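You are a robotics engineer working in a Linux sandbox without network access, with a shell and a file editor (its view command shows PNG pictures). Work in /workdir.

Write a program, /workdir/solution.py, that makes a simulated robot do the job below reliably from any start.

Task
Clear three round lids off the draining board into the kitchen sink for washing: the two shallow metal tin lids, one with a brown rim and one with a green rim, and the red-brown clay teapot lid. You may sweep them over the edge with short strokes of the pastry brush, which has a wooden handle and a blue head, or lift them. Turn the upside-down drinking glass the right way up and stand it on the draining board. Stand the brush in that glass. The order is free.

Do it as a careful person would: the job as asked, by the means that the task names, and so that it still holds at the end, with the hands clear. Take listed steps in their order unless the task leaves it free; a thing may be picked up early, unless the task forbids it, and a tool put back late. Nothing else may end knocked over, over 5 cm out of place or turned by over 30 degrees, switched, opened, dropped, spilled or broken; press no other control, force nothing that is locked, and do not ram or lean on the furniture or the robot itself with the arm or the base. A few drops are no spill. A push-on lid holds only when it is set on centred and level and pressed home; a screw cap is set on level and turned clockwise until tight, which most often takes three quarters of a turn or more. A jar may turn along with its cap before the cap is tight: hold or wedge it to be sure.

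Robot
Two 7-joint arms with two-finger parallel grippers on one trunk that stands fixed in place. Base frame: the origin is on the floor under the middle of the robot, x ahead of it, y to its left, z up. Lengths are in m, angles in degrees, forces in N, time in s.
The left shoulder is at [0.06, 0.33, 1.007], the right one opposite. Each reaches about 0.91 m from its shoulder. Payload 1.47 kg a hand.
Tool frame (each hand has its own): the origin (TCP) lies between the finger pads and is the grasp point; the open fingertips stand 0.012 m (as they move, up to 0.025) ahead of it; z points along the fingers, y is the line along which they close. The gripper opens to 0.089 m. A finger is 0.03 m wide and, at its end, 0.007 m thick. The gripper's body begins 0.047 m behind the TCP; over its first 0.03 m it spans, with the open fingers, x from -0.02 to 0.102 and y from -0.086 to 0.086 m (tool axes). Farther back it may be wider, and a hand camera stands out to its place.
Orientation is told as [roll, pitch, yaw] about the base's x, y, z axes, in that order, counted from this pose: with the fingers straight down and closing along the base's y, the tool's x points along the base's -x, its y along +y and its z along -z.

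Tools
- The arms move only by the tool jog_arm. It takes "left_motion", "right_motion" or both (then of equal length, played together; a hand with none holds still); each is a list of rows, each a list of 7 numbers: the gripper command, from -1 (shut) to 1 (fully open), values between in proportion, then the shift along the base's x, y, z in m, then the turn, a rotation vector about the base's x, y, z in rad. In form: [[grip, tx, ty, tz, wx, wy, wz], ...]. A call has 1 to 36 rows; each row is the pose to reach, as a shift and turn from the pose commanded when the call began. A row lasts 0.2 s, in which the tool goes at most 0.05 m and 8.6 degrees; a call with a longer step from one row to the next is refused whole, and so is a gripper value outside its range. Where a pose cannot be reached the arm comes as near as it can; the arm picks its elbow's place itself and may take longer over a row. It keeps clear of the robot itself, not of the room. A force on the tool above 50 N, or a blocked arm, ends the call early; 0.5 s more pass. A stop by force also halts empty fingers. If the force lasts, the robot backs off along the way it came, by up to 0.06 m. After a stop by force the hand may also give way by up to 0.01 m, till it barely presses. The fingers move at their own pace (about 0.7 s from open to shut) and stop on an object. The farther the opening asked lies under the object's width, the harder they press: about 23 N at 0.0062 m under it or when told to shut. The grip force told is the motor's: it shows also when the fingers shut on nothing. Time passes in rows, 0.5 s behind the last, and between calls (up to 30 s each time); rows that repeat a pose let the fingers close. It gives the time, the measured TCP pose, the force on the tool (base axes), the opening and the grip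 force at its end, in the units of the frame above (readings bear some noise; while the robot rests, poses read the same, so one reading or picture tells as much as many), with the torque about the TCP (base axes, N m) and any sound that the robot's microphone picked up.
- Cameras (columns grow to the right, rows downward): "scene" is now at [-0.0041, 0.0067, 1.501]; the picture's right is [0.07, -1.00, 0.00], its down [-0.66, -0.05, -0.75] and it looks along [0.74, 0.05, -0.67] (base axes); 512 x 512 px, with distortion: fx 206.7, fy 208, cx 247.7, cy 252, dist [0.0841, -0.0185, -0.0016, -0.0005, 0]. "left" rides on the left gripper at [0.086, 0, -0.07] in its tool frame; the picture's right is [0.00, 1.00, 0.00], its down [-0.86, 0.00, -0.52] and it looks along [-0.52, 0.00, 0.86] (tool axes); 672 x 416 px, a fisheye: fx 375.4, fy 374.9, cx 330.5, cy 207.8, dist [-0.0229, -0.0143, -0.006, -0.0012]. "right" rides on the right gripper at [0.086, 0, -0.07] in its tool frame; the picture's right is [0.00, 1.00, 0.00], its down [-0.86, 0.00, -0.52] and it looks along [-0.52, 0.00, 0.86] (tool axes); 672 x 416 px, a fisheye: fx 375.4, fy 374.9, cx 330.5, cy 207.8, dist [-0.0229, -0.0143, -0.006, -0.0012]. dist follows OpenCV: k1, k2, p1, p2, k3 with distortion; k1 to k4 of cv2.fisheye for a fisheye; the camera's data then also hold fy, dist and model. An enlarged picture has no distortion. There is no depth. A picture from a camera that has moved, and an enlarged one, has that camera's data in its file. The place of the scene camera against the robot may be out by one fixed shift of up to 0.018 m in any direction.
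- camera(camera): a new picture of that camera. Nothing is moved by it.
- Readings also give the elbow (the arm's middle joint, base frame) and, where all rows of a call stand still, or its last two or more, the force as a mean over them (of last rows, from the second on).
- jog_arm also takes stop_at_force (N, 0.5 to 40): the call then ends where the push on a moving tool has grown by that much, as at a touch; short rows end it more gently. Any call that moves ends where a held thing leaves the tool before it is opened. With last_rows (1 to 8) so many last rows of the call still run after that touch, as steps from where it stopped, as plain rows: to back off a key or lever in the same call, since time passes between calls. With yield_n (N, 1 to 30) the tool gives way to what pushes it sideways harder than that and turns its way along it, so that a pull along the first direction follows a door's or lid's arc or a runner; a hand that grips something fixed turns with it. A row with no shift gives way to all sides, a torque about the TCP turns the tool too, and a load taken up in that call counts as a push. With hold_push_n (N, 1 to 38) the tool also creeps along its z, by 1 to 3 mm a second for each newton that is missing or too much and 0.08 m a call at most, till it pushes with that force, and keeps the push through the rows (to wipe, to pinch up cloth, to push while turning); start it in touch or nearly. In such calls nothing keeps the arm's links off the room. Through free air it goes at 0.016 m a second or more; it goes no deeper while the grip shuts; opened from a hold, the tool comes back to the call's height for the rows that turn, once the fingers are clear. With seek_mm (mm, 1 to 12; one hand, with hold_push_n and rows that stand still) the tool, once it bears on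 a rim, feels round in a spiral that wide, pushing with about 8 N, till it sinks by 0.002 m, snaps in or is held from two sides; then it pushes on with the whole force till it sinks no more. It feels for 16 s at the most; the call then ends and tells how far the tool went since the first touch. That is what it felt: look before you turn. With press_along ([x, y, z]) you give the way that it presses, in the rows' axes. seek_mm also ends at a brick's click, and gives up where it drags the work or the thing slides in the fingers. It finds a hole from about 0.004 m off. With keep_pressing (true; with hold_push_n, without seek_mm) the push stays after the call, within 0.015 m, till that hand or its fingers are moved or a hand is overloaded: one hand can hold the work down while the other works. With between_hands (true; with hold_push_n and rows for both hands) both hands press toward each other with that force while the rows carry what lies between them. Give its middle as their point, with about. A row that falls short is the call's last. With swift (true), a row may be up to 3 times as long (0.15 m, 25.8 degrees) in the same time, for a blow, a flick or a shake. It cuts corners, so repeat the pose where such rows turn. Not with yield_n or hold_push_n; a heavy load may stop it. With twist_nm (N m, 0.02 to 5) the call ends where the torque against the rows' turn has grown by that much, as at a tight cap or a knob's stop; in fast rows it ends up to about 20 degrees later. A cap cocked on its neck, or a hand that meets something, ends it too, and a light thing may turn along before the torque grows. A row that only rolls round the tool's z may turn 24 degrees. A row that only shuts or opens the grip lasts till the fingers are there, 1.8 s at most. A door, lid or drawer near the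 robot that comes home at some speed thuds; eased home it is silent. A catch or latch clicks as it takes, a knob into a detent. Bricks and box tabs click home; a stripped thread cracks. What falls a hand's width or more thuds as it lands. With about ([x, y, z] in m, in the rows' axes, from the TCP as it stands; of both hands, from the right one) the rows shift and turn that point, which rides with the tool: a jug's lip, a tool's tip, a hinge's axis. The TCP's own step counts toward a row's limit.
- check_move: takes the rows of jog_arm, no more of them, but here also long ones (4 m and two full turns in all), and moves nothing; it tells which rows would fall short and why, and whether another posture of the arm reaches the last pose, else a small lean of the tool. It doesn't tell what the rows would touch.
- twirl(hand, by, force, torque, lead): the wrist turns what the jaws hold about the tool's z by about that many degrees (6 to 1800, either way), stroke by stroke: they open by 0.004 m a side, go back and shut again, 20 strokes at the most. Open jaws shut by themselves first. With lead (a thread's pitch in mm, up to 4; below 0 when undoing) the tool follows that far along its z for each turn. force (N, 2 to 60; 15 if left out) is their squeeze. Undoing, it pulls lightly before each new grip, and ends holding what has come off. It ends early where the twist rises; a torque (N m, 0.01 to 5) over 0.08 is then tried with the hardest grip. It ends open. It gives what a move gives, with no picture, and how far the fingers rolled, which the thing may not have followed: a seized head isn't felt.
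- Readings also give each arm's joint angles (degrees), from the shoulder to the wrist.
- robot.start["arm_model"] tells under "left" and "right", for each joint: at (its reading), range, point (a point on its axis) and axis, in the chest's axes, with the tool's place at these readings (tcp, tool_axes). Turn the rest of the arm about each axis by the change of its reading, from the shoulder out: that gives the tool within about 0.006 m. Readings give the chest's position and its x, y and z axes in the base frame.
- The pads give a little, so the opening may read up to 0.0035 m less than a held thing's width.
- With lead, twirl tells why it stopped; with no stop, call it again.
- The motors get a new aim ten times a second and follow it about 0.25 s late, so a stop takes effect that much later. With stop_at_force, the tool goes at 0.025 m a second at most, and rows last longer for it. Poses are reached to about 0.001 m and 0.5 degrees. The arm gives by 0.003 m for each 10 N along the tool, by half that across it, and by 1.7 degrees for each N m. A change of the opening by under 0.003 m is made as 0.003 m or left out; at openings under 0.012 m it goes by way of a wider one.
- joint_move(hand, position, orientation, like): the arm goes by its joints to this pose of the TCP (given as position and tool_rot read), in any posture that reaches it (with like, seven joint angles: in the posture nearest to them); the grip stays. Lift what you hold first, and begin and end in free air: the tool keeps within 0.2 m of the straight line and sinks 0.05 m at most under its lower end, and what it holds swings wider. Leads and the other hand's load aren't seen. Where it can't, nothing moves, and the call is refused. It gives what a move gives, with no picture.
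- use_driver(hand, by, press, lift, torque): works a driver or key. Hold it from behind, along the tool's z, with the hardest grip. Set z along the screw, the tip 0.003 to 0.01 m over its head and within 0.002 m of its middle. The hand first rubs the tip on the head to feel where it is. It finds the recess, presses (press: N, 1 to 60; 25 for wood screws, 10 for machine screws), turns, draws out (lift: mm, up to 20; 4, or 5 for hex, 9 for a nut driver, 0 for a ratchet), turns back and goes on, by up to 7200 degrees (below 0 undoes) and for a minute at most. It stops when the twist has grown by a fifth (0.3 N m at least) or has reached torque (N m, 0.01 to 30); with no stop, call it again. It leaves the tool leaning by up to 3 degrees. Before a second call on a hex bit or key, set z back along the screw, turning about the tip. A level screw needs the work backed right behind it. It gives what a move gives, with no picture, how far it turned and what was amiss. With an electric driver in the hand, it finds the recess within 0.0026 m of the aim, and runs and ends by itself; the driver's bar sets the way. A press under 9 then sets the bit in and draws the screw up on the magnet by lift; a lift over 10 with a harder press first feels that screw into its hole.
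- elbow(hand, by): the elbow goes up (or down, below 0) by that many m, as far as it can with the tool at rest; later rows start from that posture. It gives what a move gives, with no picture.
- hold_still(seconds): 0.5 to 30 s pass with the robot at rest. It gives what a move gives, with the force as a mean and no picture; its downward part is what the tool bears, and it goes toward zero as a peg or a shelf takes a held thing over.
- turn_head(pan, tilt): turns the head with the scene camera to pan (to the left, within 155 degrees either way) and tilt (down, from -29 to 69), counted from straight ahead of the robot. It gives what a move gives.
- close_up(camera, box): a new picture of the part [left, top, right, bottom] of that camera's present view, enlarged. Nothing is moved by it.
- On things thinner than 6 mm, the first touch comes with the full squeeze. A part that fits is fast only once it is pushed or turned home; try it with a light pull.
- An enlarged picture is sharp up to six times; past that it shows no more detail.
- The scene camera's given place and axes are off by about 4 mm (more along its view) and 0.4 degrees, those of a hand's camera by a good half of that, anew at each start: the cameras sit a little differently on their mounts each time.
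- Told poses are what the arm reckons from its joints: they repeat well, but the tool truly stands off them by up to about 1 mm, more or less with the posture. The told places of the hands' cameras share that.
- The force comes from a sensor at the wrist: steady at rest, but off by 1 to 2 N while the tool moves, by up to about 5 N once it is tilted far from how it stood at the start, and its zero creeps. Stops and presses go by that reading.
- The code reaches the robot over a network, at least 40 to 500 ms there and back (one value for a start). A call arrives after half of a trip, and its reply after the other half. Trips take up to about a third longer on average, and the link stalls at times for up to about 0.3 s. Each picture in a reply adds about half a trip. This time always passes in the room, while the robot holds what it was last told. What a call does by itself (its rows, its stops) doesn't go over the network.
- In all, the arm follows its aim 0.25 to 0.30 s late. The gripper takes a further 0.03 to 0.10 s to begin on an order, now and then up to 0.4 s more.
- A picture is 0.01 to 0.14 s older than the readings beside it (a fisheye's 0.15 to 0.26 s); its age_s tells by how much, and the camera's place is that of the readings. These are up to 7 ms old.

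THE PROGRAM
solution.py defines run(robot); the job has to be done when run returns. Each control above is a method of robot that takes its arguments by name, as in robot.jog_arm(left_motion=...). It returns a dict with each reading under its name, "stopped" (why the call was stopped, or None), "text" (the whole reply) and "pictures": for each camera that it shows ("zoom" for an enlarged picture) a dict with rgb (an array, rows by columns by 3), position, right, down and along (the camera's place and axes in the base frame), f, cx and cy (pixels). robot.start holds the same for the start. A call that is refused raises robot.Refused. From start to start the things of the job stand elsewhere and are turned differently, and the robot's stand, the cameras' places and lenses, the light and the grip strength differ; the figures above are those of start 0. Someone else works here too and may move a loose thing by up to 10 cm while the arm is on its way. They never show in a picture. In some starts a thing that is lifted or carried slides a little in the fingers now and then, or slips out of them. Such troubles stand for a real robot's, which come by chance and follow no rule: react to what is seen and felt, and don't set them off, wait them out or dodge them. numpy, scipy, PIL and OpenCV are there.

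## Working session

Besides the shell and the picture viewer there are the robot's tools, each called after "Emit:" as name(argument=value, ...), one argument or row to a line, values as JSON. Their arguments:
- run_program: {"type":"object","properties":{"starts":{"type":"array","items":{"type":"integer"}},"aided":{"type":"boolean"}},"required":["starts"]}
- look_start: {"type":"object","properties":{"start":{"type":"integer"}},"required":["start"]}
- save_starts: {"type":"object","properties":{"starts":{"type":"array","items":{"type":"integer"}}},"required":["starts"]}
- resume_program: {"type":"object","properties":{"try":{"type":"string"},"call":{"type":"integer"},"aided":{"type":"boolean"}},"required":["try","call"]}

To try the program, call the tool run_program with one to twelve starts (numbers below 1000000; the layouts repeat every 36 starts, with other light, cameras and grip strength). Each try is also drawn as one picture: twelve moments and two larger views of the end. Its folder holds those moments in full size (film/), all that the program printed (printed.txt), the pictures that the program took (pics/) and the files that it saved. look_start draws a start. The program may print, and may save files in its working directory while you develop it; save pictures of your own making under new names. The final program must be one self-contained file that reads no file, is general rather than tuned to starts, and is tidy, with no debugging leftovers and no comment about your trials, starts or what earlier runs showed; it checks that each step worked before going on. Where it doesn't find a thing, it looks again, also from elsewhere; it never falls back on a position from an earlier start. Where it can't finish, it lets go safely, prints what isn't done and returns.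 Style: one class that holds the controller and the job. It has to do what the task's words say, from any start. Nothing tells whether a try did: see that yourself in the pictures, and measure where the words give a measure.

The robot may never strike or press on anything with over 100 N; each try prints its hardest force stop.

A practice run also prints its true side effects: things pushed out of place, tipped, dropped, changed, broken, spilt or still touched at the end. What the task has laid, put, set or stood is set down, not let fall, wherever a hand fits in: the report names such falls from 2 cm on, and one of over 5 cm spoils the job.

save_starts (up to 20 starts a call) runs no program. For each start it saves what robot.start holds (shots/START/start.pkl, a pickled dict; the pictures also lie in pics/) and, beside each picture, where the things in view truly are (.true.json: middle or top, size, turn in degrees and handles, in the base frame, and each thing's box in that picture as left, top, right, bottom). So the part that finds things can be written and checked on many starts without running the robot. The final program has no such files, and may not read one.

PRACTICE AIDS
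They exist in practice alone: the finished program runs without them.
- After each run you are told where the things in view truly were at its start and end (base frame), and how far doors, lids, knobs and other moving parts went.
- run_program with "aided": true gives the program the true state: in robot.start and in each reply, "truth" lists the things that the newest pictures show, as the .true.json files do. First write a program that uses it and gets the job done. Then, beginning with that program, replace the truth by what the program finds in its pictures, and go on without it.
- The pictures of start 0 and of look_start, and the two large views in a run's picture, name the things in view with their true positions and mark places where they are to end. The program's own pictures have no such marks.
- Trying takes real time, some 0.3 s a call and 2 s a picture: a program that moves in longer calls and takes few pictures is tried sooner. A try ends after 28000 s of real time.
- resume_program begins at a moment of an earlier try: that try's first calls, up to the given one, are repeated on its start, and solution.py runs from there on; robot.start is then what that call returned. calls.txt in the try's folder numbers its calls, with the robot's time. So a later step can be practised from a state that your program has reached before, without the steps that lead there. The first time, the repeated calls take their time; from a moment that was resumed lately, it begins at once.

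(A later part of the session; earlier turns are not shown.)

Emit:
run_program(
  starts=[24,25,26,27,28,29,30,31,32,33,34,35],
)

```text
start 24: the program ran to its end; ended at 330 s after 178 calls; force stops 0; side effects: none; picture: runs/020_start24/film.png
truly, at the start (base frame, m): coffee bean tin lid middle [0.608, 0.041, 0.858], turned 90.0 degrees; kitchen sink middle [0.775, -0.27, 0.746], turned -90.0 degrees; ground coffee tin lid middle [0.644, 0.196, 0.858], turned 93.0 degrees; teapot lid middle [0.742, 0.062, 0.867], turned 110.0 degrees; drinking glass middle [0.83, 0.255, 0.902], turned -90.0 degrees; draining board top [0.66, 0.13, 0.852], turned -90.0 degrees; pastry brush middle [0.855, 0.394, 0.857], turned 178.0 degrees
truly, at the end (base frame, m): coffee bean tin lid middle [0.719, -0.272, 0.689], turned 66.0 degrees; kitchen sink middle [0.775, -0.27, 0.746], turned -90.0 degrees; ground coffee tin lid middle [0.718, -0.385, 0.689], turned 3.0 degrees; teapot lid middle [0.719, -0.157, 0.698], turned 86.0 degrees; drinking glass middle [0.647, 0.13, 0.902], turned -73.0 degrees; draining board top [0.66, 0.13, 0.852], turned -90.0 degrees; pastry brush middle [0.663, 0.099, 0.962], turned 112.0 degrees; microwave door middle [0.631, -0.822, 1.046], turned to 0.0 degrees (shut 0.0, open 95.0); gas stove knob middle [0.59, 0.512, 0.736], turned to 0.0 degrees (shut 0.0, open 150.0)
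truly, parts that move: gas stove knob turns from 0 (shut) to 150 (open) degrees: 0 at the start, 0 to 0 on the way, 0 at the end; microwave door turns from 0 (shut) to 95 (open) degrees: 0 at the start, 0 to 0 on the way, 0 at the end; sink unit cutlery drawer slides from 0 (shut) to 389 (open) mm: 0 at the start, 0 to 0 on the way, 0 at the end; sink unit cupboard left door turns from 0 (shut) to 100 (open) degrees: 0 at the start, 0 to 0 on the way, 0 at the end; cold water tap turns from 0 (shut) to 120 (open) degrees: 0 at the start, 0 to 0 on the way, 0 at the end; sink unit cupboard right door turns from 0 (shut) to 100 (open) degrees: 0 at the start, 0 to 0 on the way, 0 at the end; hot water tap turns from 0 (shut) to 120 (open) degrees: 0 at the start, 0 to 0 on the way, 0 at the end; gas cock turns from 0 (shut) to 90 (open) degrees: 0 at the start, 0 to 0 on the way, 0 at the end
A step went wrong: the right hand missed the tin lid.
A step went wrong: the right hand no longer holds the tin lid.
A step went wrong: there is no free way to take the teapot lid.
A step went wrong: there is no free way to take the teapot lid.
Done: the lids are in the sink and the brush stands in the upright glass.

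start 25: the program ran to its end; ended at 328 s after 172 calls; force stops 0; side effects: none; picture: runs/020_start25/film.png
truly, at the start (base frame, m): coffee bean tin lid middle [0.585, -0.004, 0.858], turned 137.0 degrees; kitchen sink middle [0.775, -0.32, 0.746], turned -90.0 degrees; ground coffee tin lid middle [0.678, 0.187, 0.858], turned 89.0 degrees; teapot lid middle [0.767, 0.021, 0.867], turned -114.0 degrees; drinking glass middle [0.83, 0.205, 0.902], turned -90.0 degrees; draining board top [0.66, 0.08, 0.852], turned -90.0 degrees; pastry brush middle [0.845, 0.334, 0.858], turned 178.0 degrees
truly, at the end (base frame, m): coffee bean tin lid middle [0.722, -0.44, 0.689], turned 92.0 degrees; kitchen sink middle [0.775, -0.32, 0.746], turned -90.0 degrees; ground coffee tin lid middle [0.723, -0.209, 0.689], turned 42.0 degrees; teapot lid middle [0.717, -0.324, 0.698], turned -150.0 degrees; drinking glass middle [0.651, 0.078, 0.902], turned -38.0 degrees; draining board top [0.66, 0.08, 0.852], turned -90.0 degrees; pastry brush middle [0.665, 0.048, 0.956], turned 117.0 degrees; gas stove knob middle [0.59, 0.462, 0.736], turned to 0.0 degrees (shut 0.0, open 150.0); kettle lid middle [0.658, 0.769, 0.905], turned to -0.0 degrees (shut 0.0, open 82.0); frying pan middle [0.71, 0.545, 0.843], turned 170.0 degrees
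truly, parts that move: gas stove knob turns from 0 (shut) to 150 (open) degrees: 0 at the start, 0 to 0 on the way, 0 at the end; kettle lid turns from 0 (shut) to 82 (open) degrees: -0 at the start, -0 to -0 on the way, -0 at the end; sink unit cutlery drawer slides from 0 (shut) to 389 (open) mm: 0 at the start, 0 to 0 on the way, 0 at the end; sink unit cupboard left door turns from 0 (shut) to 100 (open) degrees: 0 at the start, 0 to 0 on the way, 0 at the end; cold water tap turns from 0 (shut) to 120 (open) degrees: 0 at the start, 0 to 0 on the way, 0 at the end; microwave door turns from 0 (shut) to 95 (open) degrees: 0 at the start, 0 to 0 on the way, 0 at the end; hot water tap turns from 0 (shut) to 120 (open) degrees: 0 at the start, 0 to 0 on the way, 0 at the end; sink unit cupboard right door turns from 0 (shut) to 100 (open) degrees: 0 at the start, 0 to 0 on the way, 0 at the end
Done: the lids are in the sink and the brush stands in the upright glass.

start 26: the program ran to its end; ended at 308 s after 163 calls; force stops 0; side effects: none; picture: runs/020_start26/film.png
truly, at the start (base frame, m): coffee bean tin lid middle [0.575, 0.012, 0.858], turned 29.0 degrees; kitchen sink middle [0.775, -0.32, 0.746], turned -90.0 degrees; ground coffee tin lid middle [0.573, 0.166, 0.858], turned 9.0 degrees; teapot lid middle [0.768, 0.015, 0.867], turned 172.0 degrees; drinking glass middle [0.83, 0.205, 0.902], turned -90.0 degrees; draining board top [0.66, 0.08, 0.852], turned -90.0 degrees; pastry brush middle [0.693, 0.184, 0.858], turned 99.0 degrees
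truly, at the end (base frame, m): coffee bean tin lid middle [0.721, -0.44, 0.689], turned -17.0 degrees; kitchen sink middle [0.775, -0.32, 0.746], turned -90.0 degrees; ground coffee tin lid middle [0.722, -0.324, 0.689], turned -37.0 degrees; teapot lid middle [0.722, -0.209, 0.698], turned 145.0 degrees; drinking glass middle [0.623, 0.034, 0.902], turned -76.0 degrees; draining board top [0.66, 0.08, 0.852], turned -90.0 degrees; pastry brush middle [0.637, 0.004, 0.956], turned 117.0 degrees; gas stove knob middle [0.59, 0.462, 0.736], turned to 0.0 degrees (shut 0.0, open 150.0); kettle lid middle [0.658, 0.769, 0.905], turned to -0.0 degrees (shut 0.0, open 82.0); frying pan middle [0.71, 0.545, 0.843], turned 170.0 degrees
truly, parts that move: gas stove knob turns from 0 (shut) to 150 (open) degrees: 0 at the start, 0 to 0 on the way, 0 at the end; kettle lid turns from 0 (shut) to 82 (open) degrees: -0 at the start, -0 to -0 on the way, -0 at the end; sink unit cutlery drawer slides from 0 (shut) to 389 (open) mm: 0 at the start, 0 to 0 on the way, 0 at the end; sink unit cupboard left door turns from 0 (shut) to 100 (open) degrees: 0 at the start, 0 to 0 on the way, 0 at the end; cold water tap turns from 0 (shut) to 120 (open) degrees: 0 at the start, 0 to 0 on the way, 0 at the end; sink unit cupboard right door turns from 0 (shut) to 100 (open) degrees: 0 at the start, 0 to 0 on the way, 0 at the end; hot water tap turns from 0 (shut) to 120 (open) degrees: 0 at the start, 0 to 0 on the way, 0 at the end; gas cock turns from 0 (shut) to 90 (open) degrees: 0 at the start, 0 to 0 on the way, 0 at the end
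A step went wrong: the right hand missed the tin lid.
Done: the lids are in the sink and the brush stands in the upright glass.

start 27: the program ran to its end; ended at 270 s after 133 calls; force stops 0; side effects: none; picture: runs/020_start27/film.png
truly, at the start (base frame, m): coffee bean tin lid middle [0.628, -0.035, 0.858], turned -91.0 degrees; kitchen sink middle [0.775, -0.37, 0.746], turned -90.0 degrees; ground coffee tin lid middle [0.67, 0.119, 0.858], turned 147.0 degrees; teapot lid middle [0.749, -0.023, 0.867], turned 135.0 degrees; drinking glass middle [0.83, 0.155, 0.902], turned -90.0 degrees; draining board top [0.66, 0.03, 0.852], turned -90.0 degrees; pastry brush middle [0.734, 0.276, 0.857], turned -164.0 degrees
truly, at the end (base frame, m): coffee bean tin lid middle [0.721, -0.487, 0.689], turned -126.0 degrees; kitchen sink middle [0.775, -0.37, 0.746], turned -90.0 degrees; ground coffee tin lid middle [0.72, -0.257, 0.689], turned 119.0 degrees; teapot lid middle [0.722, -0.372, 0.698], turned 153.0 degrees; drinking glass middle [0.648, 0.029, 0.902], turned -77.0 degrees; draining board top [0.66, 0.03, 0.852], turned -90.0 degrees; pastry brush middle [0.663, -0.003, 0.962], turned 112.0 degrees; kettle lid middle [0.658, 0.719, 0.905], turned to -0.0 degrees (shut 0.0, open 82.0); gas stove knob middle [0.59, 0.412, 0.736], turned to 0.0 degrees (shut 0.0, open 150.0); frying pan middle [0.71, 0.495, 0.843], turned 170.0 degrees
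truly, parts that move: kettle lid turns from 0 (shut) to 82 (open) degrees: -0 at the start, -0 to -0 on the way, -0 at the end; gas stove knob turns from 0 (shut) to 150 (open) degrees: 0 at the start, 0 to 0 on the way, 0 at the end; sink unit cutlery drawer slides from 0 (shut) to 389 (open) mm: 0 at the start, 0 to 0 on the way, 0 at the end; cold water tap turns from 0 (shut) to 120 (open) degrees: 0 at the start, 0 to 0 on the way, 0 at the end; microwave door turns from 0 (shut) to 95 (open) degrees: 0 at the start, 0 to 0 on the way, 0 at the end; hot water tap turns from 0 (shut) to 120 (open) degrees: 0 at the start, 0 to 0 on the way, 0 at the end; sink unit cupboard right door turns from 0 (shut) to 100 (open) degrees: 0 at the start, 0 to 0 on the way, 0 at the end; sink unit cupboard left door turns from 0 (shut) to 100 (open) degrees: 0 at the start, 0 to 0 on the way, 0 at the end
Done: the lids are in the sink and the brush stands in the upright glass.

start 28: the program ran to its end; ended at 253 s after 134 calls; force stops 0; side effects: none; picture: runs/020_start28/film.png
truly, at the start (base frame, m): coffee bean tin lid middle [0.573, 0.042, 0.858], turned 169.0 degrees; kitchen sink middle [0.775, -0.32, 0.746], turned -90.0 degrees; ground coffee tin lid middle [0.571, 0.168, 0.858], turned -152.0 degrees; teapot lid middle [0.718, 0.114, 0.867], turned 40.0 degrees; drinking glass middle [0.83, 0.205, 0.902], turned -90.0 degrees; draining board top [0.66, 0.08, 0.852], turned -90.0 degrees; pastry brush middle [0.602, 0.351, 0.857], turned 173.0 degrees
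truly, at the end (base frame, m): coffee bean tin lid middle [0.723, -0.437, 0.689], turned 120.0 degrees; kitchen sink middle [0.775, -0.32, 0.746], turned -90.0 degrees; ground coffee tin lid middle [0.722, -0.325, 0.689], turned 163.0 degrees; teapot lid middle [0.721, -0.209, 0.698], turned 7.0 degrees; drinking glass middle [0.65, 0.075, 0.902], turned -67.0 degrees; draining board top [0.66, 0.08, 0.852], turned -90.0 degrees; pastry brush middle [0.66, 0.042, 0.961], turned 105.0 degrees; gas stove knob middle [0.59, 0.462, 0.736], turned to 0.0 degrees (shut 0.0, open 150.0); kettle lid middle [0.658, 0.769, 0.905], turned to -0.0 degrees (shut 0.0, open 82.0); frying pan middle [0.71, 0.545, 0.843], turned 170.0 degrees
truly, parts that move: gas stove knob turns from 0 (shut) to 150 (open) degrees: 0 at the start, 0 to 0 on the way, 0 at the end; kettle lid turns from 0 (shut) to 82 (open) degrees: -0 at the start, -0 to -0 on the way, -0 at the end; sink unit cutlery drawer slides from 0 (shut) to 389 (open) mm: 0 at the start, 0 to 0 on the way, 0 at the end; cold water tap turns from 0 (shut) to 120 (open) degrees: 0 at the start, 0 to 0 on the way, 0 at the end; microwave door turns from 0 (shut) to 95 (open) degrees: 0 at the start, 0 to 0 on the way, 0 at the end; hot water tap turns from 0 (shut) to 120 (open) degrees: 0 at the start, 0 to 0 on the way, 0 at the end; sink unit cupboard right door turns from 0 (shut) to 100 (open) degrees: 0 at the start, 0 to 0 on the way, 0 at the end; sink unit cupboard left door turns from 0 (shut) to 100 (open) degrees: 0 at the start, 0 to 0 on the way, 0 at the end
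Done: the lids are in the sink and the brush stands in the upright glass.

start 29: the program ran to its end; ended at 306 s after 139 calls; force stops 0; side effects: none; picture: runs/020_start29/film.png
truly, at the start (base frame, m): coffee bean tin lid middle [0.607, -0.067, 0.858], turned 174.0 degrees; kitchen sink middle [0.775, -0.37, 0.746], turned -90.0 degrees; ground coffee tin lid middle [0.552, 0.124, 0.858], turned 98.0 degrees; teapot lid middle [0.741, 0.043, 0.867], turned -22.0 degrees; drinking glass middle [0.83, 0.155, 0.902], turned -90.0 degrees; draining board top [0.66, 0.03, 0.852], turned -90.0 degrees; pastry brush middle [0.728, 0.274, 0.858], turned 169.0 degrees
truly, at the end (base frame, m): coffee bean tin lid middle [0.721, -0.486, 0.689], turned 137.0 degrees; kitchen sink middle [0.775, -0.37, 0.746], turned -90.0 degrees; ground coffee tin lid middle [0.721, -0.371, 0.689], turned 48.0 degrees; teapot lid middle [0.72, -0.256, 0.698], turned -44.0 degrees; drinking glass middle [0.645, 0.028, 0.902], turned -73.0 degrees; draining board top [0.66, 0.03, 0.852], turned -90.0 degrees; pastry brush middle [0.66, -0.005, 0.963], turned 111.0 degrees; kettle lid middle [0.658, 0.719, 0.905], turned to -0.0 degrees (shut 0.0, open 82.0); gas stove knob middle [0.59, 0.412, 0.736], turned to 0.0 degrees (shut 0.0, open 150.0); frying pan middle [0.71, 0.495, 0.843], turned 170.0 degrees
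truly, parts that move: kettle lid turns from 0 (shut) to 82 (open) degrees: -0 at the start, -0 to -0 on the way, -0 at the end; gas stove knob turns from 0 (shut) to 150 (open) degrees: 0 at the start, 0 to 0 on the way, 0 at the end; sink unit cutlery drawer slides from 0 (shut) to 389 (open) mm: 0 at the start, 0 to 0 on the way, 0 at the end; sink unit cupboard left door turns from 0 (shut) to 100 (open) degrees: 0 at the start, 0 to 0 on the way, 0 at the end; cold water tap turns from 0 (shut) to 120 (open) degrees: 0 at the start, 0 to 0 on the way, 0 at the end; hot water tap turns from 0 (shut) to 120 (open) degrees: 0 at the start, 0 to 0 on the way, 0 at the end; sink unit cupboard right door turns from 0 (shut) to 100 (open) degrees: 0 at the start, 0 to 0 on the way, 0 at the end; gas cock turns from 0 (shut) to 90 (open) degrees: 0 at the start, 0 to 0 on the way, 0 at the end
Done: the lids are in the sink and the brush stands in the upright glass.

start 30: the program ran to its end; ended at 324 s after 151 calls; force stops 0; side effects: none; picture: runs/020_start30/film.png
truly, at the start (base frame, m): coffee bean tin lid middle [0.615, 0.001, 0.858], turned 71.0 degrees; kitchen sink middle [0.775, -0.32, 0.746], turned -90.0 degrees; ground coffee tin lid middle [0.557, 0.159, 0.858], turned -130.0 degrees; teapot lid middle [0.763, 0.032, 0.867], turned -27.0 degrees; drinking glass middle [0.83, 0.205, 0.902], turned -90.0 degrees; draining board top [0.66, 0.08, 0.852], turned -90.0 degrees; pastry brush middle [0.727, 0.287, 0.857], turned -96.0 degrees
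truly, at the end (base frame, m): coffee bean tin lid middle [0.727, -0.439, 0.689], turned 26.0 degrees; kitchen sink middle [0.775, -0.32, 0.746], turned -90.0 degrees; ground coffee tin lid middle [0.728, -0.323, 0.689], turned -176.0 degrees; teapot lid middle [0.725, -0.208, 0.698], turned -54.0 degrees; drinking glass middle [0.634, 0.04, 0.902], turned -77.0 degrees; draining board top [0.66, 0.08, 0.852], turned -90.0 degrees; pastry brush middle [0.649, 0.011, 0.956], turned 116.0 degrees; gas stove knob middle [0.59, 0.462, 0.736], turned to 0.0 degrees (shut 0.0, open 150.0); kettle lid middle [0.658, 0.769, 0.905], turned to -0.0 degrees (shut 0.0, open 82.0); frying pan middle [0.71, 0.545, 0.843], turned 170.0 degrees
truly, parts that move: gas stove knob turns from 0 (shut) to 150 (open) degrees: 0 at the start, 0 to 0 on the way, 0 at the end; kettle lid turns from 0 (shut) to 82 (open) degrees: -0 at the start, -0 to -0 on the way, -0 at the end; sink unit cutlery drawer slides from 0 (shut) to 389 (open) mm: 0 at the start, 0 to 0 on the way, 0 at the end; cold water tap turns from 0 (shut) to 120 (open) degrees: 0 at the start, 0 to 0 on the way, 0 at the end; microwave door turns from 0 (shut) to 95 (open) degrees: 0 at the start, 0 to 0 on the way, 0 at the end; hot water tap turns from 0 (shut) to 120 (open) degrees: 0 at the start, 0 to 0 on the way, 0 at the end; sink unit cupboard right door turns from 0 (shut) to 100 (open) degrees: 0 at the start, 0 to 0 on the way, 0 at the end; sink unit cupboard left door turns from 0 (shut) to 100 (open) degrees: 0 at the start, 0 to 0 on the way, 0 at the end
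Done: the lids are in the sink and the brush stands in the upright glass.

start 31: the program ran to its end; ended at 320 s after 146 calls; force stops 0; side effects: none; picture: runs/020_start31/film.png
truly, at the start (base frame, m): coffee bean tin lid middle [0.63, -0.008, 0.858], turned 95.0 degrees; kitchen sink middle [0.775, -0.32, 0.746], turned -90.0 degrees; ground coffee tin lid middle [0.565, 0.166, 0.858], turned -28.0 degrees; teapot lid middle [0.763, 0.048, 0.867], turned 83.0 degrees; drinking glass middle [0.83, 0.205, 0.902], turned -90.0 degrees; draining board top [0.66, 0.08, 0.852], turned -90.0 degrees; pastry brush middle [0.649, 0.332, 0.858], turned -176.0 degrees
truly, at the end (base frame, m): coffee bean tin lid middle [0.729, -0.437, 0.689], turned 47.0 degrees; kitchen sink middle [0.775, -0.32, 0.746], turned -90.0 degrees; ground coffee tin lid middle [0.728, -0.322, 0.689], turned -71.0 degrees; teapot lid middle [0.73, -0.205, 0.698], turned 54.0 degrees; drinking glass middle [0.658, 0.08, 0.902], turned -69.0 degrees; draining board top [0.66, 0.08, 0.852], turned -90.0 degrees; pastry brush middle [0.672, 0.05, 0.955], turned 115.0 degrees; gas stove knob middle [0.59, 0.462, 0.736], turned to 0.0 degrees (shut 0.0, open 150.0); kettle lid middle [0.658, 0.769, 0.905], turned to -0.0 degrees (shut 0.0, open 82.0); frying pan middle [0.71, 0.545, 0.843], turned 170.0 degrees
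truly, parts that move: gas stove knob turns from 0 (shut) to 150 (open) degrees: 0 at the start, 0 to 0 on the way, 0 at the end; kettle lid turns from 0 (shut) to 82 (open) degrees: -0 at the start, -0 to -0 on the way, -0 at the end; sink unit cutlery drawer slides from 0 (shut) to 389 (open) mm: 0 at the start, 0 to 0 on the way, 0 at the end; sink unit cupboard left door turns from 0 (shut) to 100 (open) degrees: 0 at the start, 0 to 0 on the way, 0 at the end; cold water tap turns from 0 (shut) to 120 (open) degrees: 0 at the start, 0 to 0 on the way, 0 at the end; microwave door turns from 0 (shut) to 95 (open) degrees: 0 at the start, 0 to 0 on the way, 0 at the end; sink unit cupboard right door turns from 0 (shut) to 100 (open) degrees: 0 at the start, 0 to 0 on the way, 0 at the end; hot water tap turns from 0 (shut) to 120 (open) degrees: 0 at the start, 0 to 0 on the way, 0 at the end
A step went wrong: the right hand missed the tin lid.
Done: the lids are in the sink and the brush stands in the upright glass.

start 32: the program ran to its end; ended at 283 s after 133 calls; force stops 0; side effects: none; picture: runs/020_start32/film.png
truly, at the start (base frame, m): coffee bean tin lid middle [0.561, 0.019, 0.858], turned 45.0 degrees; kitchen sink middle [0.775, -0.32, 0.746], turned -90.0 degrees; ground coffee tin lid middle [0.6, 0.15, 0.858], turned -90.0 degrees; teapot lid middle [0.696, 0.031, 0.867], turned 149.0 degrees; drinking glass middle [0.83, 0.205, 0.902], turned -90.0 degrees; draining board top [0.66, 0.08, 0.852], turned -90.0 degrees; pastry brush middle [0.777, 0.313, 0.858], turned 179.0 degrees
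truly, at the end (base frame, m): coffee bean tin lid middle [0.718, -0.436, 0.689], turned 0.0 degrees; kitchen sink middle [0.775, -0.32, 0.746], turned -90.0 degrees; ground coffee tin lid middle [0.711, -0.217, 0.689], turned -56.0 degrees; teapot lid middle [0.715, -0.32, 0.698], turned 120.0 degrees; drinking glass middle [0.64, 0.077, 0.902], turned -71.0 degrees; draining board top [0.66, 0.08, 0.852], turned -90.0 degrees; pastry brush middle [0.654, 0.047, 0.956], turned 116.0 degrees; gas stove knob middle [0.59, 0.462, 0.736], turned to 0.0 degrees (shut 0.0, open 150.0); kettle lid middle [0.658, 0.769, 0.905], turned to -0.0 degrees (shut 0.0, open 82.0); frying pan middle [0.71, 0.545, 0.843], turned 170.0 degrees
truly, parts that move: gas stove knob turns from 0 (shut) to 150 (open) degrees: 0 at the start, 0 to 0 on the way, 0 at the end; kettle lid turns from 0 (shut) to 82 (open) degrees: -0 at the start, -0 to -0 on the way, -0 at the end; sink unit cutlery drawer slides from 0 (shut) to 389 (open) mm: 0 at the start, 0 to 0 on the way, 0 at the end; sink unit cupboard left door turns from 0 (shut) to 100 (open) degrees: 0 at the start, 0 to 0 on the way, 0 at the end; cold water tap turns from 0 (shut) to 120 (open) degrees: 0 at the start, 0 to 0 on the way, 0 at the end; microwave door turns from 0 (shut) to 95 (open) degrees: 0 at the start, 0 to 0 on the way, 0 at the end; hot water tap turns from 0 (shut) to 120 (open) degrees: 0 at the start, 0 to 0 on the way, 0 at the end; sink unit cupboard right door turns from 0 (shut) to 100 (open) degrees: 0 at the start, 0 to 0 on the way, 0 at the end
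Done: the lids are in the sink and the brush stands in the upright glass.

start 33: the program ran to its end; ended at 933 s after 404 calls; force stops 0; side effects: none; picture: runs/020_start33/film.png
truly, at the start (base frame, m): coffee bean tin lid middle [0.58, 0.032, 0.858], turned -4.0 degrees; kitchen sink middle [0.775, -0.32, 0.746], turned -90.0 degrees; ground coffee tin lid middle [0.559, 0.149, 0.858], turned -87.0 degrees; teapot lid middle [0.759, 0.008, 0.867], turned -69.0 degrees; drinking glass middle [0.83, 0.205, 0.902], turned -90.0 degrees; draining board top [0.66, 0.08, 0.852], turned -90.0 degrees; pastry brush middle [0.616, 0.285, 0.858], turned -38.0 degrees
truly, at the end (base frame, m): coffee bean tin lid middle [0.722, -0.436, 0.689], turned -47.0 degrees; kitchen sink middle [0.775, -0.32, 0.746], turned -90.0 degrees; ground coffee tin lid middle [0.721, -0.321, 0.689], turned -127.0 degrees; teapot lid middle [0.722, -0.205, 0.698], turned -84.0 degrees; drinking glass middle [0.651, 0.041, 0.902], turned -72.0 degrees; draining board top [0.66, 0.08, 0.852], turned -90.0 degrees; pastry brush middle [0.604, 0.269, 0.858], turned -40.0 degrees; gas stove knob middle [0.59, 0.462, 0.736], turned to 0.0 degrees (shut 0.0, open 150.0); kettle lid middle [0.658, 0.769, 0.905], turned to -0.0 degrees (shut 0.0, open 82.0); frying pan middle [0.71, 0.545, 0.843], turned 170.0 degrees
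truly, parts that move: gas stove knob turns from 0 (shut) to 150 (open) degrees: 0 at the start, 0 to 0 on the way, 0 at the end; kettle lid turns from 0 (shut) to 82 (open) degrees: -0 at the start, -0 to -0 on the way, -0 at the end; sink unit cutlery drawer slides from 0 (shut) to 389 (open) mm: 0 at the start, 0 to 0 on the way, 0 at the end; cold water tap turns from 0 (shut) to 120 (open) degrees: 0 at the start, 0 to 0 on the way, 0 at the end; microwave door turns from 0 (shut) to 95 (open) degrees: 0 at the start, 0 to 0 on the way, 0 at the end; hot water tap turns from 0 (shut) to 120 (open) degrees: 0 at the start, 0 to 0 on the way, 0 at the end; sink unit cupboard right door turns from 0 (shut) to 100 (open) degrees: 0 at the start, 0 to 0 on the way, 0 at the end; sink unit cupboard left door turns from 0 (shut) to 100 (open) degrees: 0 at the start, 0 to 0 on the way, 0 at the end
A step went wrong: the upright glass is not seen under the brush.
A step went wrong: the upright glass is not seen under the brush.
A step went wrong: the upright glass is not seen under the brush.
A step went wrong: the upright glass is not seen under the brush.
A step went wrong: the upright glass is not seen under the brush.
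A step went wrong: the upright glass is not seen under the brush.
A step went wrong: the upright glass is not seen under the brush.
A step went wrong: the upright glass is not seen under the brush.
A step went wrong: the upright glass is not seen under the brush.
A step went wrong: the upright glass is not seen under the brush.
A step went wrong: the upright glass is not seen under the brush.
A step went wrong: the upright glass is not seen under the brush.
Not done: the brush is not in the glass.

start 34: the program ran to its end; ended at 1287 s after 548 calls; force stops 0; side effects: none; picture: runs/020_start34/film.png
truly, at the start (base frame, m): coffee bean tin lid middle [0.554, 0.024, 0.858], turned -23.0 degrees; kitchen sink middle [0.775, -0.32, 0.746], turned -90.0 degrees; ground coffee tin lid middle [0.6, 0.15, 0.858], turned -90.0 degrees; teapot lid middle [0.72, 0.104, 0.867], turned -104.0 degrees; drinking glass middle [0.83, 0.205, 0.902], turned -90.0 degrees; draining board top [0.66, 0.08, 0.852], turned -90.0 degrees; pastry brush middle [0.765, 0.344, 0.857], turned -18.0 degrees
truly, at the end (base frame, m): coffee bean tin lid middle [0.734, -0.332, 0.689], turned 104.0 degrees; kitchen sink middle [0.775, -0.32, 0.746], turned -90.0 degrees; ground coffee tin lid middle [0.712, -0.438, 0.689], turned -122.0 degrees; teapot lid middle [0.722, -0.324, 0.71], turned -146.0 degrees; drinking glass middle [0.654, 0.075, 0.902], turned -73.0 degrees; draining board top [0.66, 0.08, 0.852], turned -90.0 degrees; pastry brush middle [0.755, 0.339, 0.857], turned -19.0 degrees; gas stove knob middle [0.59, 0.462, 0.736], turned to 0.0 degrees (shut 0.0, open 150.0); kettle lid middle [0.658, 0.769, 0.905], turned to -0.0 degrees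 (shut 0.0, open 82.0); frying pan middle [0.71, 0.545, 0.843], turned 170.0 degrees
truly, parts that move: gas stove knob turns from 0 (shut) to 150 (open) degrees: 0 at the start, 0 to 0 on the way, 0 at the end; kettle lid turns from 0 (shut) to 82 (open) degrees: -0 at the start, -0 to -0 on the way, -0 at the end; sink unit cutlery drawer slides from 0 (shut) to 389 (open) mm: 0 at the start, 0 to 0 on the way, 0 at the end; sink unit cupboard left door turns from 0 (shut) to 100 (open) degrees: 0 at the start, 0 to 0 on the way, 0 at the end; cold water tap turns from 0 (shut) to 120 (open) degrees: 0 at the start, 0 to 0 on the way, 0 at the end; microwave door turns from 0 (shut) to 95 (open) degrees: 0 at the start, 0 to 0 on the way, 0 at the end; hot water tap turns from 0 (shut) to 120 (open) degrees: 0 at the start, 0 to 0 on the way, 0 at the end; sink unit cupboard right door turns from 0 (shut) to 100 (open) degrees: 0 at the start, 0 to 0 on the way, 0 at the end
A step went wrong: the right hand no longer holds the tin lid.
A step went wrong: the teapot lid is not seen in the sink.
A step went wrong: there is no free way to take the tin lid.
A step went wrong: there is no free way to take the tin lid.
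A step went wrong: there is no free way to take the tin lid.
A step went wrong: there is no free way to take the tin lid.
A step went wrong: there is no free way to take the tin lid.
A step went wrong: there is no free way to take the tin lid.
A step went wrong: there is no free way to take the tin lid.
A step went wrong: there is no free way to take the tin lid.
A step went wrong: there is no free way to take the tin lid.
A step went wrong: there is no free way to take the tin lid.
A step went wrong: there is no free way to take the tin lid.
A step went wrong: the upright glass is not seen under the brush.
A step went wrong: the upright glass is not seen under the brush.
A step went wrong: the upright glass is not seen under the brush.
A step went wrong: the upright glass is not seen under the brush.
A step went wrong: the upright glass is not seen under the brush.
A step went wrong: the upright glass is not seen under the brush.
Not done: a tin lid is still on the board; the brush is not in the glass.

start 35: the program ran to its end; ended at 301 s after 133 calls; force stops 0; side effects: none; picture: runs/020_start35/film.png
truly, at the start (base frame, m): coffee bean tin lid middle [0.594, 0.005, 0.858], turned -120.0 degrees; kitchen sink middle [0.775, -0.32, 0.746], turned -90.0 degrees; ground coffee tin lid middle [0.6, 0.15, 0.858], turned -90.0 degrees; teapot lid middle [0.737, -0.003, 0.867], turned 110.0 degrees; drinking glass middle [0.83, 0.205, 0.902], turned -90.0 degrees; draining board top [0.66, 0.08, 0.852], turned -90.0 degrees; pastry brush middle [0.737, 0.237, 0.857], turned -97.0 degrees
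truly, at the end (base frame, m): coffee bean tin lid middle [0.725, -0.435, 0.689], turned -167.0 degrees; kitchen sink middle [0.775, -0.32, 0.746], turned -90.0 degrees; ground coffee tin lid middle [0.718, -0.216, 0.689], turned -57.0 degrees; teapot lid middle [0.724, -0.319, 0.698], turned 85.0 degrees; drinking glass middle [0.628, 0.041, 0.902], turned -78.0 degrees; draining board top [0.66, 0.08, 0.852], turned -90.0 degrees; pastry brush middle [0.641, 0.011, 0.956], turned 115.0 degrees; gas stove knob middle [0.59, 0.462, 0.736], turned to 0.0 degrees (shut 0.0, open 150.0); kettle lid middle [0.658, 0.769, 0.905], turned to -0.0 degrees (shut 0.0, open 82.0); frying pan middle [0.71, 0.545, 0.843], turned 170.0 degrees
truly, parts that move: gas stove knob turns from 0 (shut) to 150 (open) degrees: 0 at the start, 0 to 0 on the way, 0 at the end; kettle lid turns from 0 (shut) to 82 (open) degrees: -0 at the start, -0 to -0 on the way, -0 at the end; sink unit cutlery drawer slides from 0 (shut) to 389 (open) mm: 0 at the start, 0 to 0 on the way, 0 at the end; sink unit cupboard left door turns from 0 (shut) to 100 (open) degrees: 0 at the start, 0 to 0 on the way, 0 at the end; cold water tap turns from 0 (shut) to 120 (open) degrees: 0 at the start, 0 to 0 on the way, 0 at the end; microwave door turns from 0 (shut) to 95 (open) degrees: 0 at the start, 0 to 0 on the way, 0 at the end; hot water tap turns from 0 (shut) to 120 (open) degrees: 0 at the start, 0 to 0 on the way, 0 at the end; sink unit cupboard right door turns from 0 (shut) to 100 (open) degrees: 0 at the start, 0 to 0 on the way, 0 at the end
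Done: the lids are in the sink and the brush stands in the upright glass.
```

```bash
cd /workdir && cp solution.py tmp/final_020.py && for s in 33 34 24; do mkdir -p keep/raw_020_$s; cp -r runs/020_start$s/pics runs/020_start$s/calls.txt keep/raw_020_$s/; done; ls runs/020_start33/pics | grep png | tr '\n' ' '; echo; ls runs/020_start34/pics | grep png | tr '\n' ' '
```

```text
000_left.png 000_right.png 000_scene.png 005_scene.png 006_zoom.png 007_zoom.png 008_zoom.png 010_left.png 013_zoom.png 017_right.png 032_right.png 037_zoom.png 040_right.png 055_right.png 060_zoom.png 064_right.png 080_right.png 085_zoom.png 088_left.png 117_zoom.png 121_left.png 135_zoom.png 149_zoom.png 151_left.png 165_zoom.png 179_zoom.png 181_left.png 194_zoom.png 207_zoom.png 210_left.png 223_zoom.png 236_zoom.png 238_left.png 251_zoom.png 264_zoom.png 266_left.png 279_zoom.png 292_zoom.png 294_left.png 307_zoom.png 320_zoom.png 322_left.png 335_zoom.png 348_zoom.png 350_left.png 363_zoom.png 375_zoom.png 378_left.png 390_zoom.png 403_zoom.png 405_left.png 418_zoom.png 430_zoom.png 432_left.png 445_zoom.png 
000_left.png 000_right.png 000_scene.png 005_scene.png 006_zoom.png 007_zoom.png 008_zoom.png 010_left.png 013_zoom.png 017_right.png 032_zoom.png 036_right.png 043_left.png 049_right.png 064_right.png 069_zoom.png 073_right.png 081_left.png 086_left.png 104_zoom.png 107_right.png 115_left.png 120_right.png 133_right.png 138_zoom.png 141_right.png 148_left.png 151_zoom.png 153_right.png 160_left.png 162_zoom.png 165_right.png 171_left.png 173_zoom.png 176_right.png 183_left.png 185_zoom.png 187_right.png 194_left.png 196_zoom.png 198_right.png 205_left.png 209_left.png 233_zoom.png 236_right.png 242_left.png 245_left.png 249_right.png 251_zoom.png 253_right.png 260_left.png 263_left.png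 266_right.png 268_zoom.png 271_right.png 277_left.png 280_left.png 284_right.png 286_zoom.png 288_right.png 295_left.png 298_left.png 301_right.png 303_zoom.png 306_right.png 312_left.png 315_left.png 319_right.png 321_zoom.png 323_right.png 329_left.png 333_left.png 336_right.png 338_zoom.png 340_right.png 347_left.png 350_left.png 353_right.png 358_left.png 370_zoom.png 383_zoom.png 385_right.png 392_left.png 396_left.png 399_right.png 403_left.png 416_zoom.png 428_zoom.png 430_right.png 438_left.png 441_left.png 444_right.png 448_left.png 461_zoom.png 474_zoom.png 476_right.png 483_left.png 486_left.png 489_right.png 493_left.png 506_zoom.png 519_zoom.png 521_right.png 528_left.png 531_left.png 534_right.png 538_left.png 551_zoom.png 563_zoom.png 565_right.png 572_left.png 576_left.png 579_right.png 583_left.png 595_zoom.png 
```

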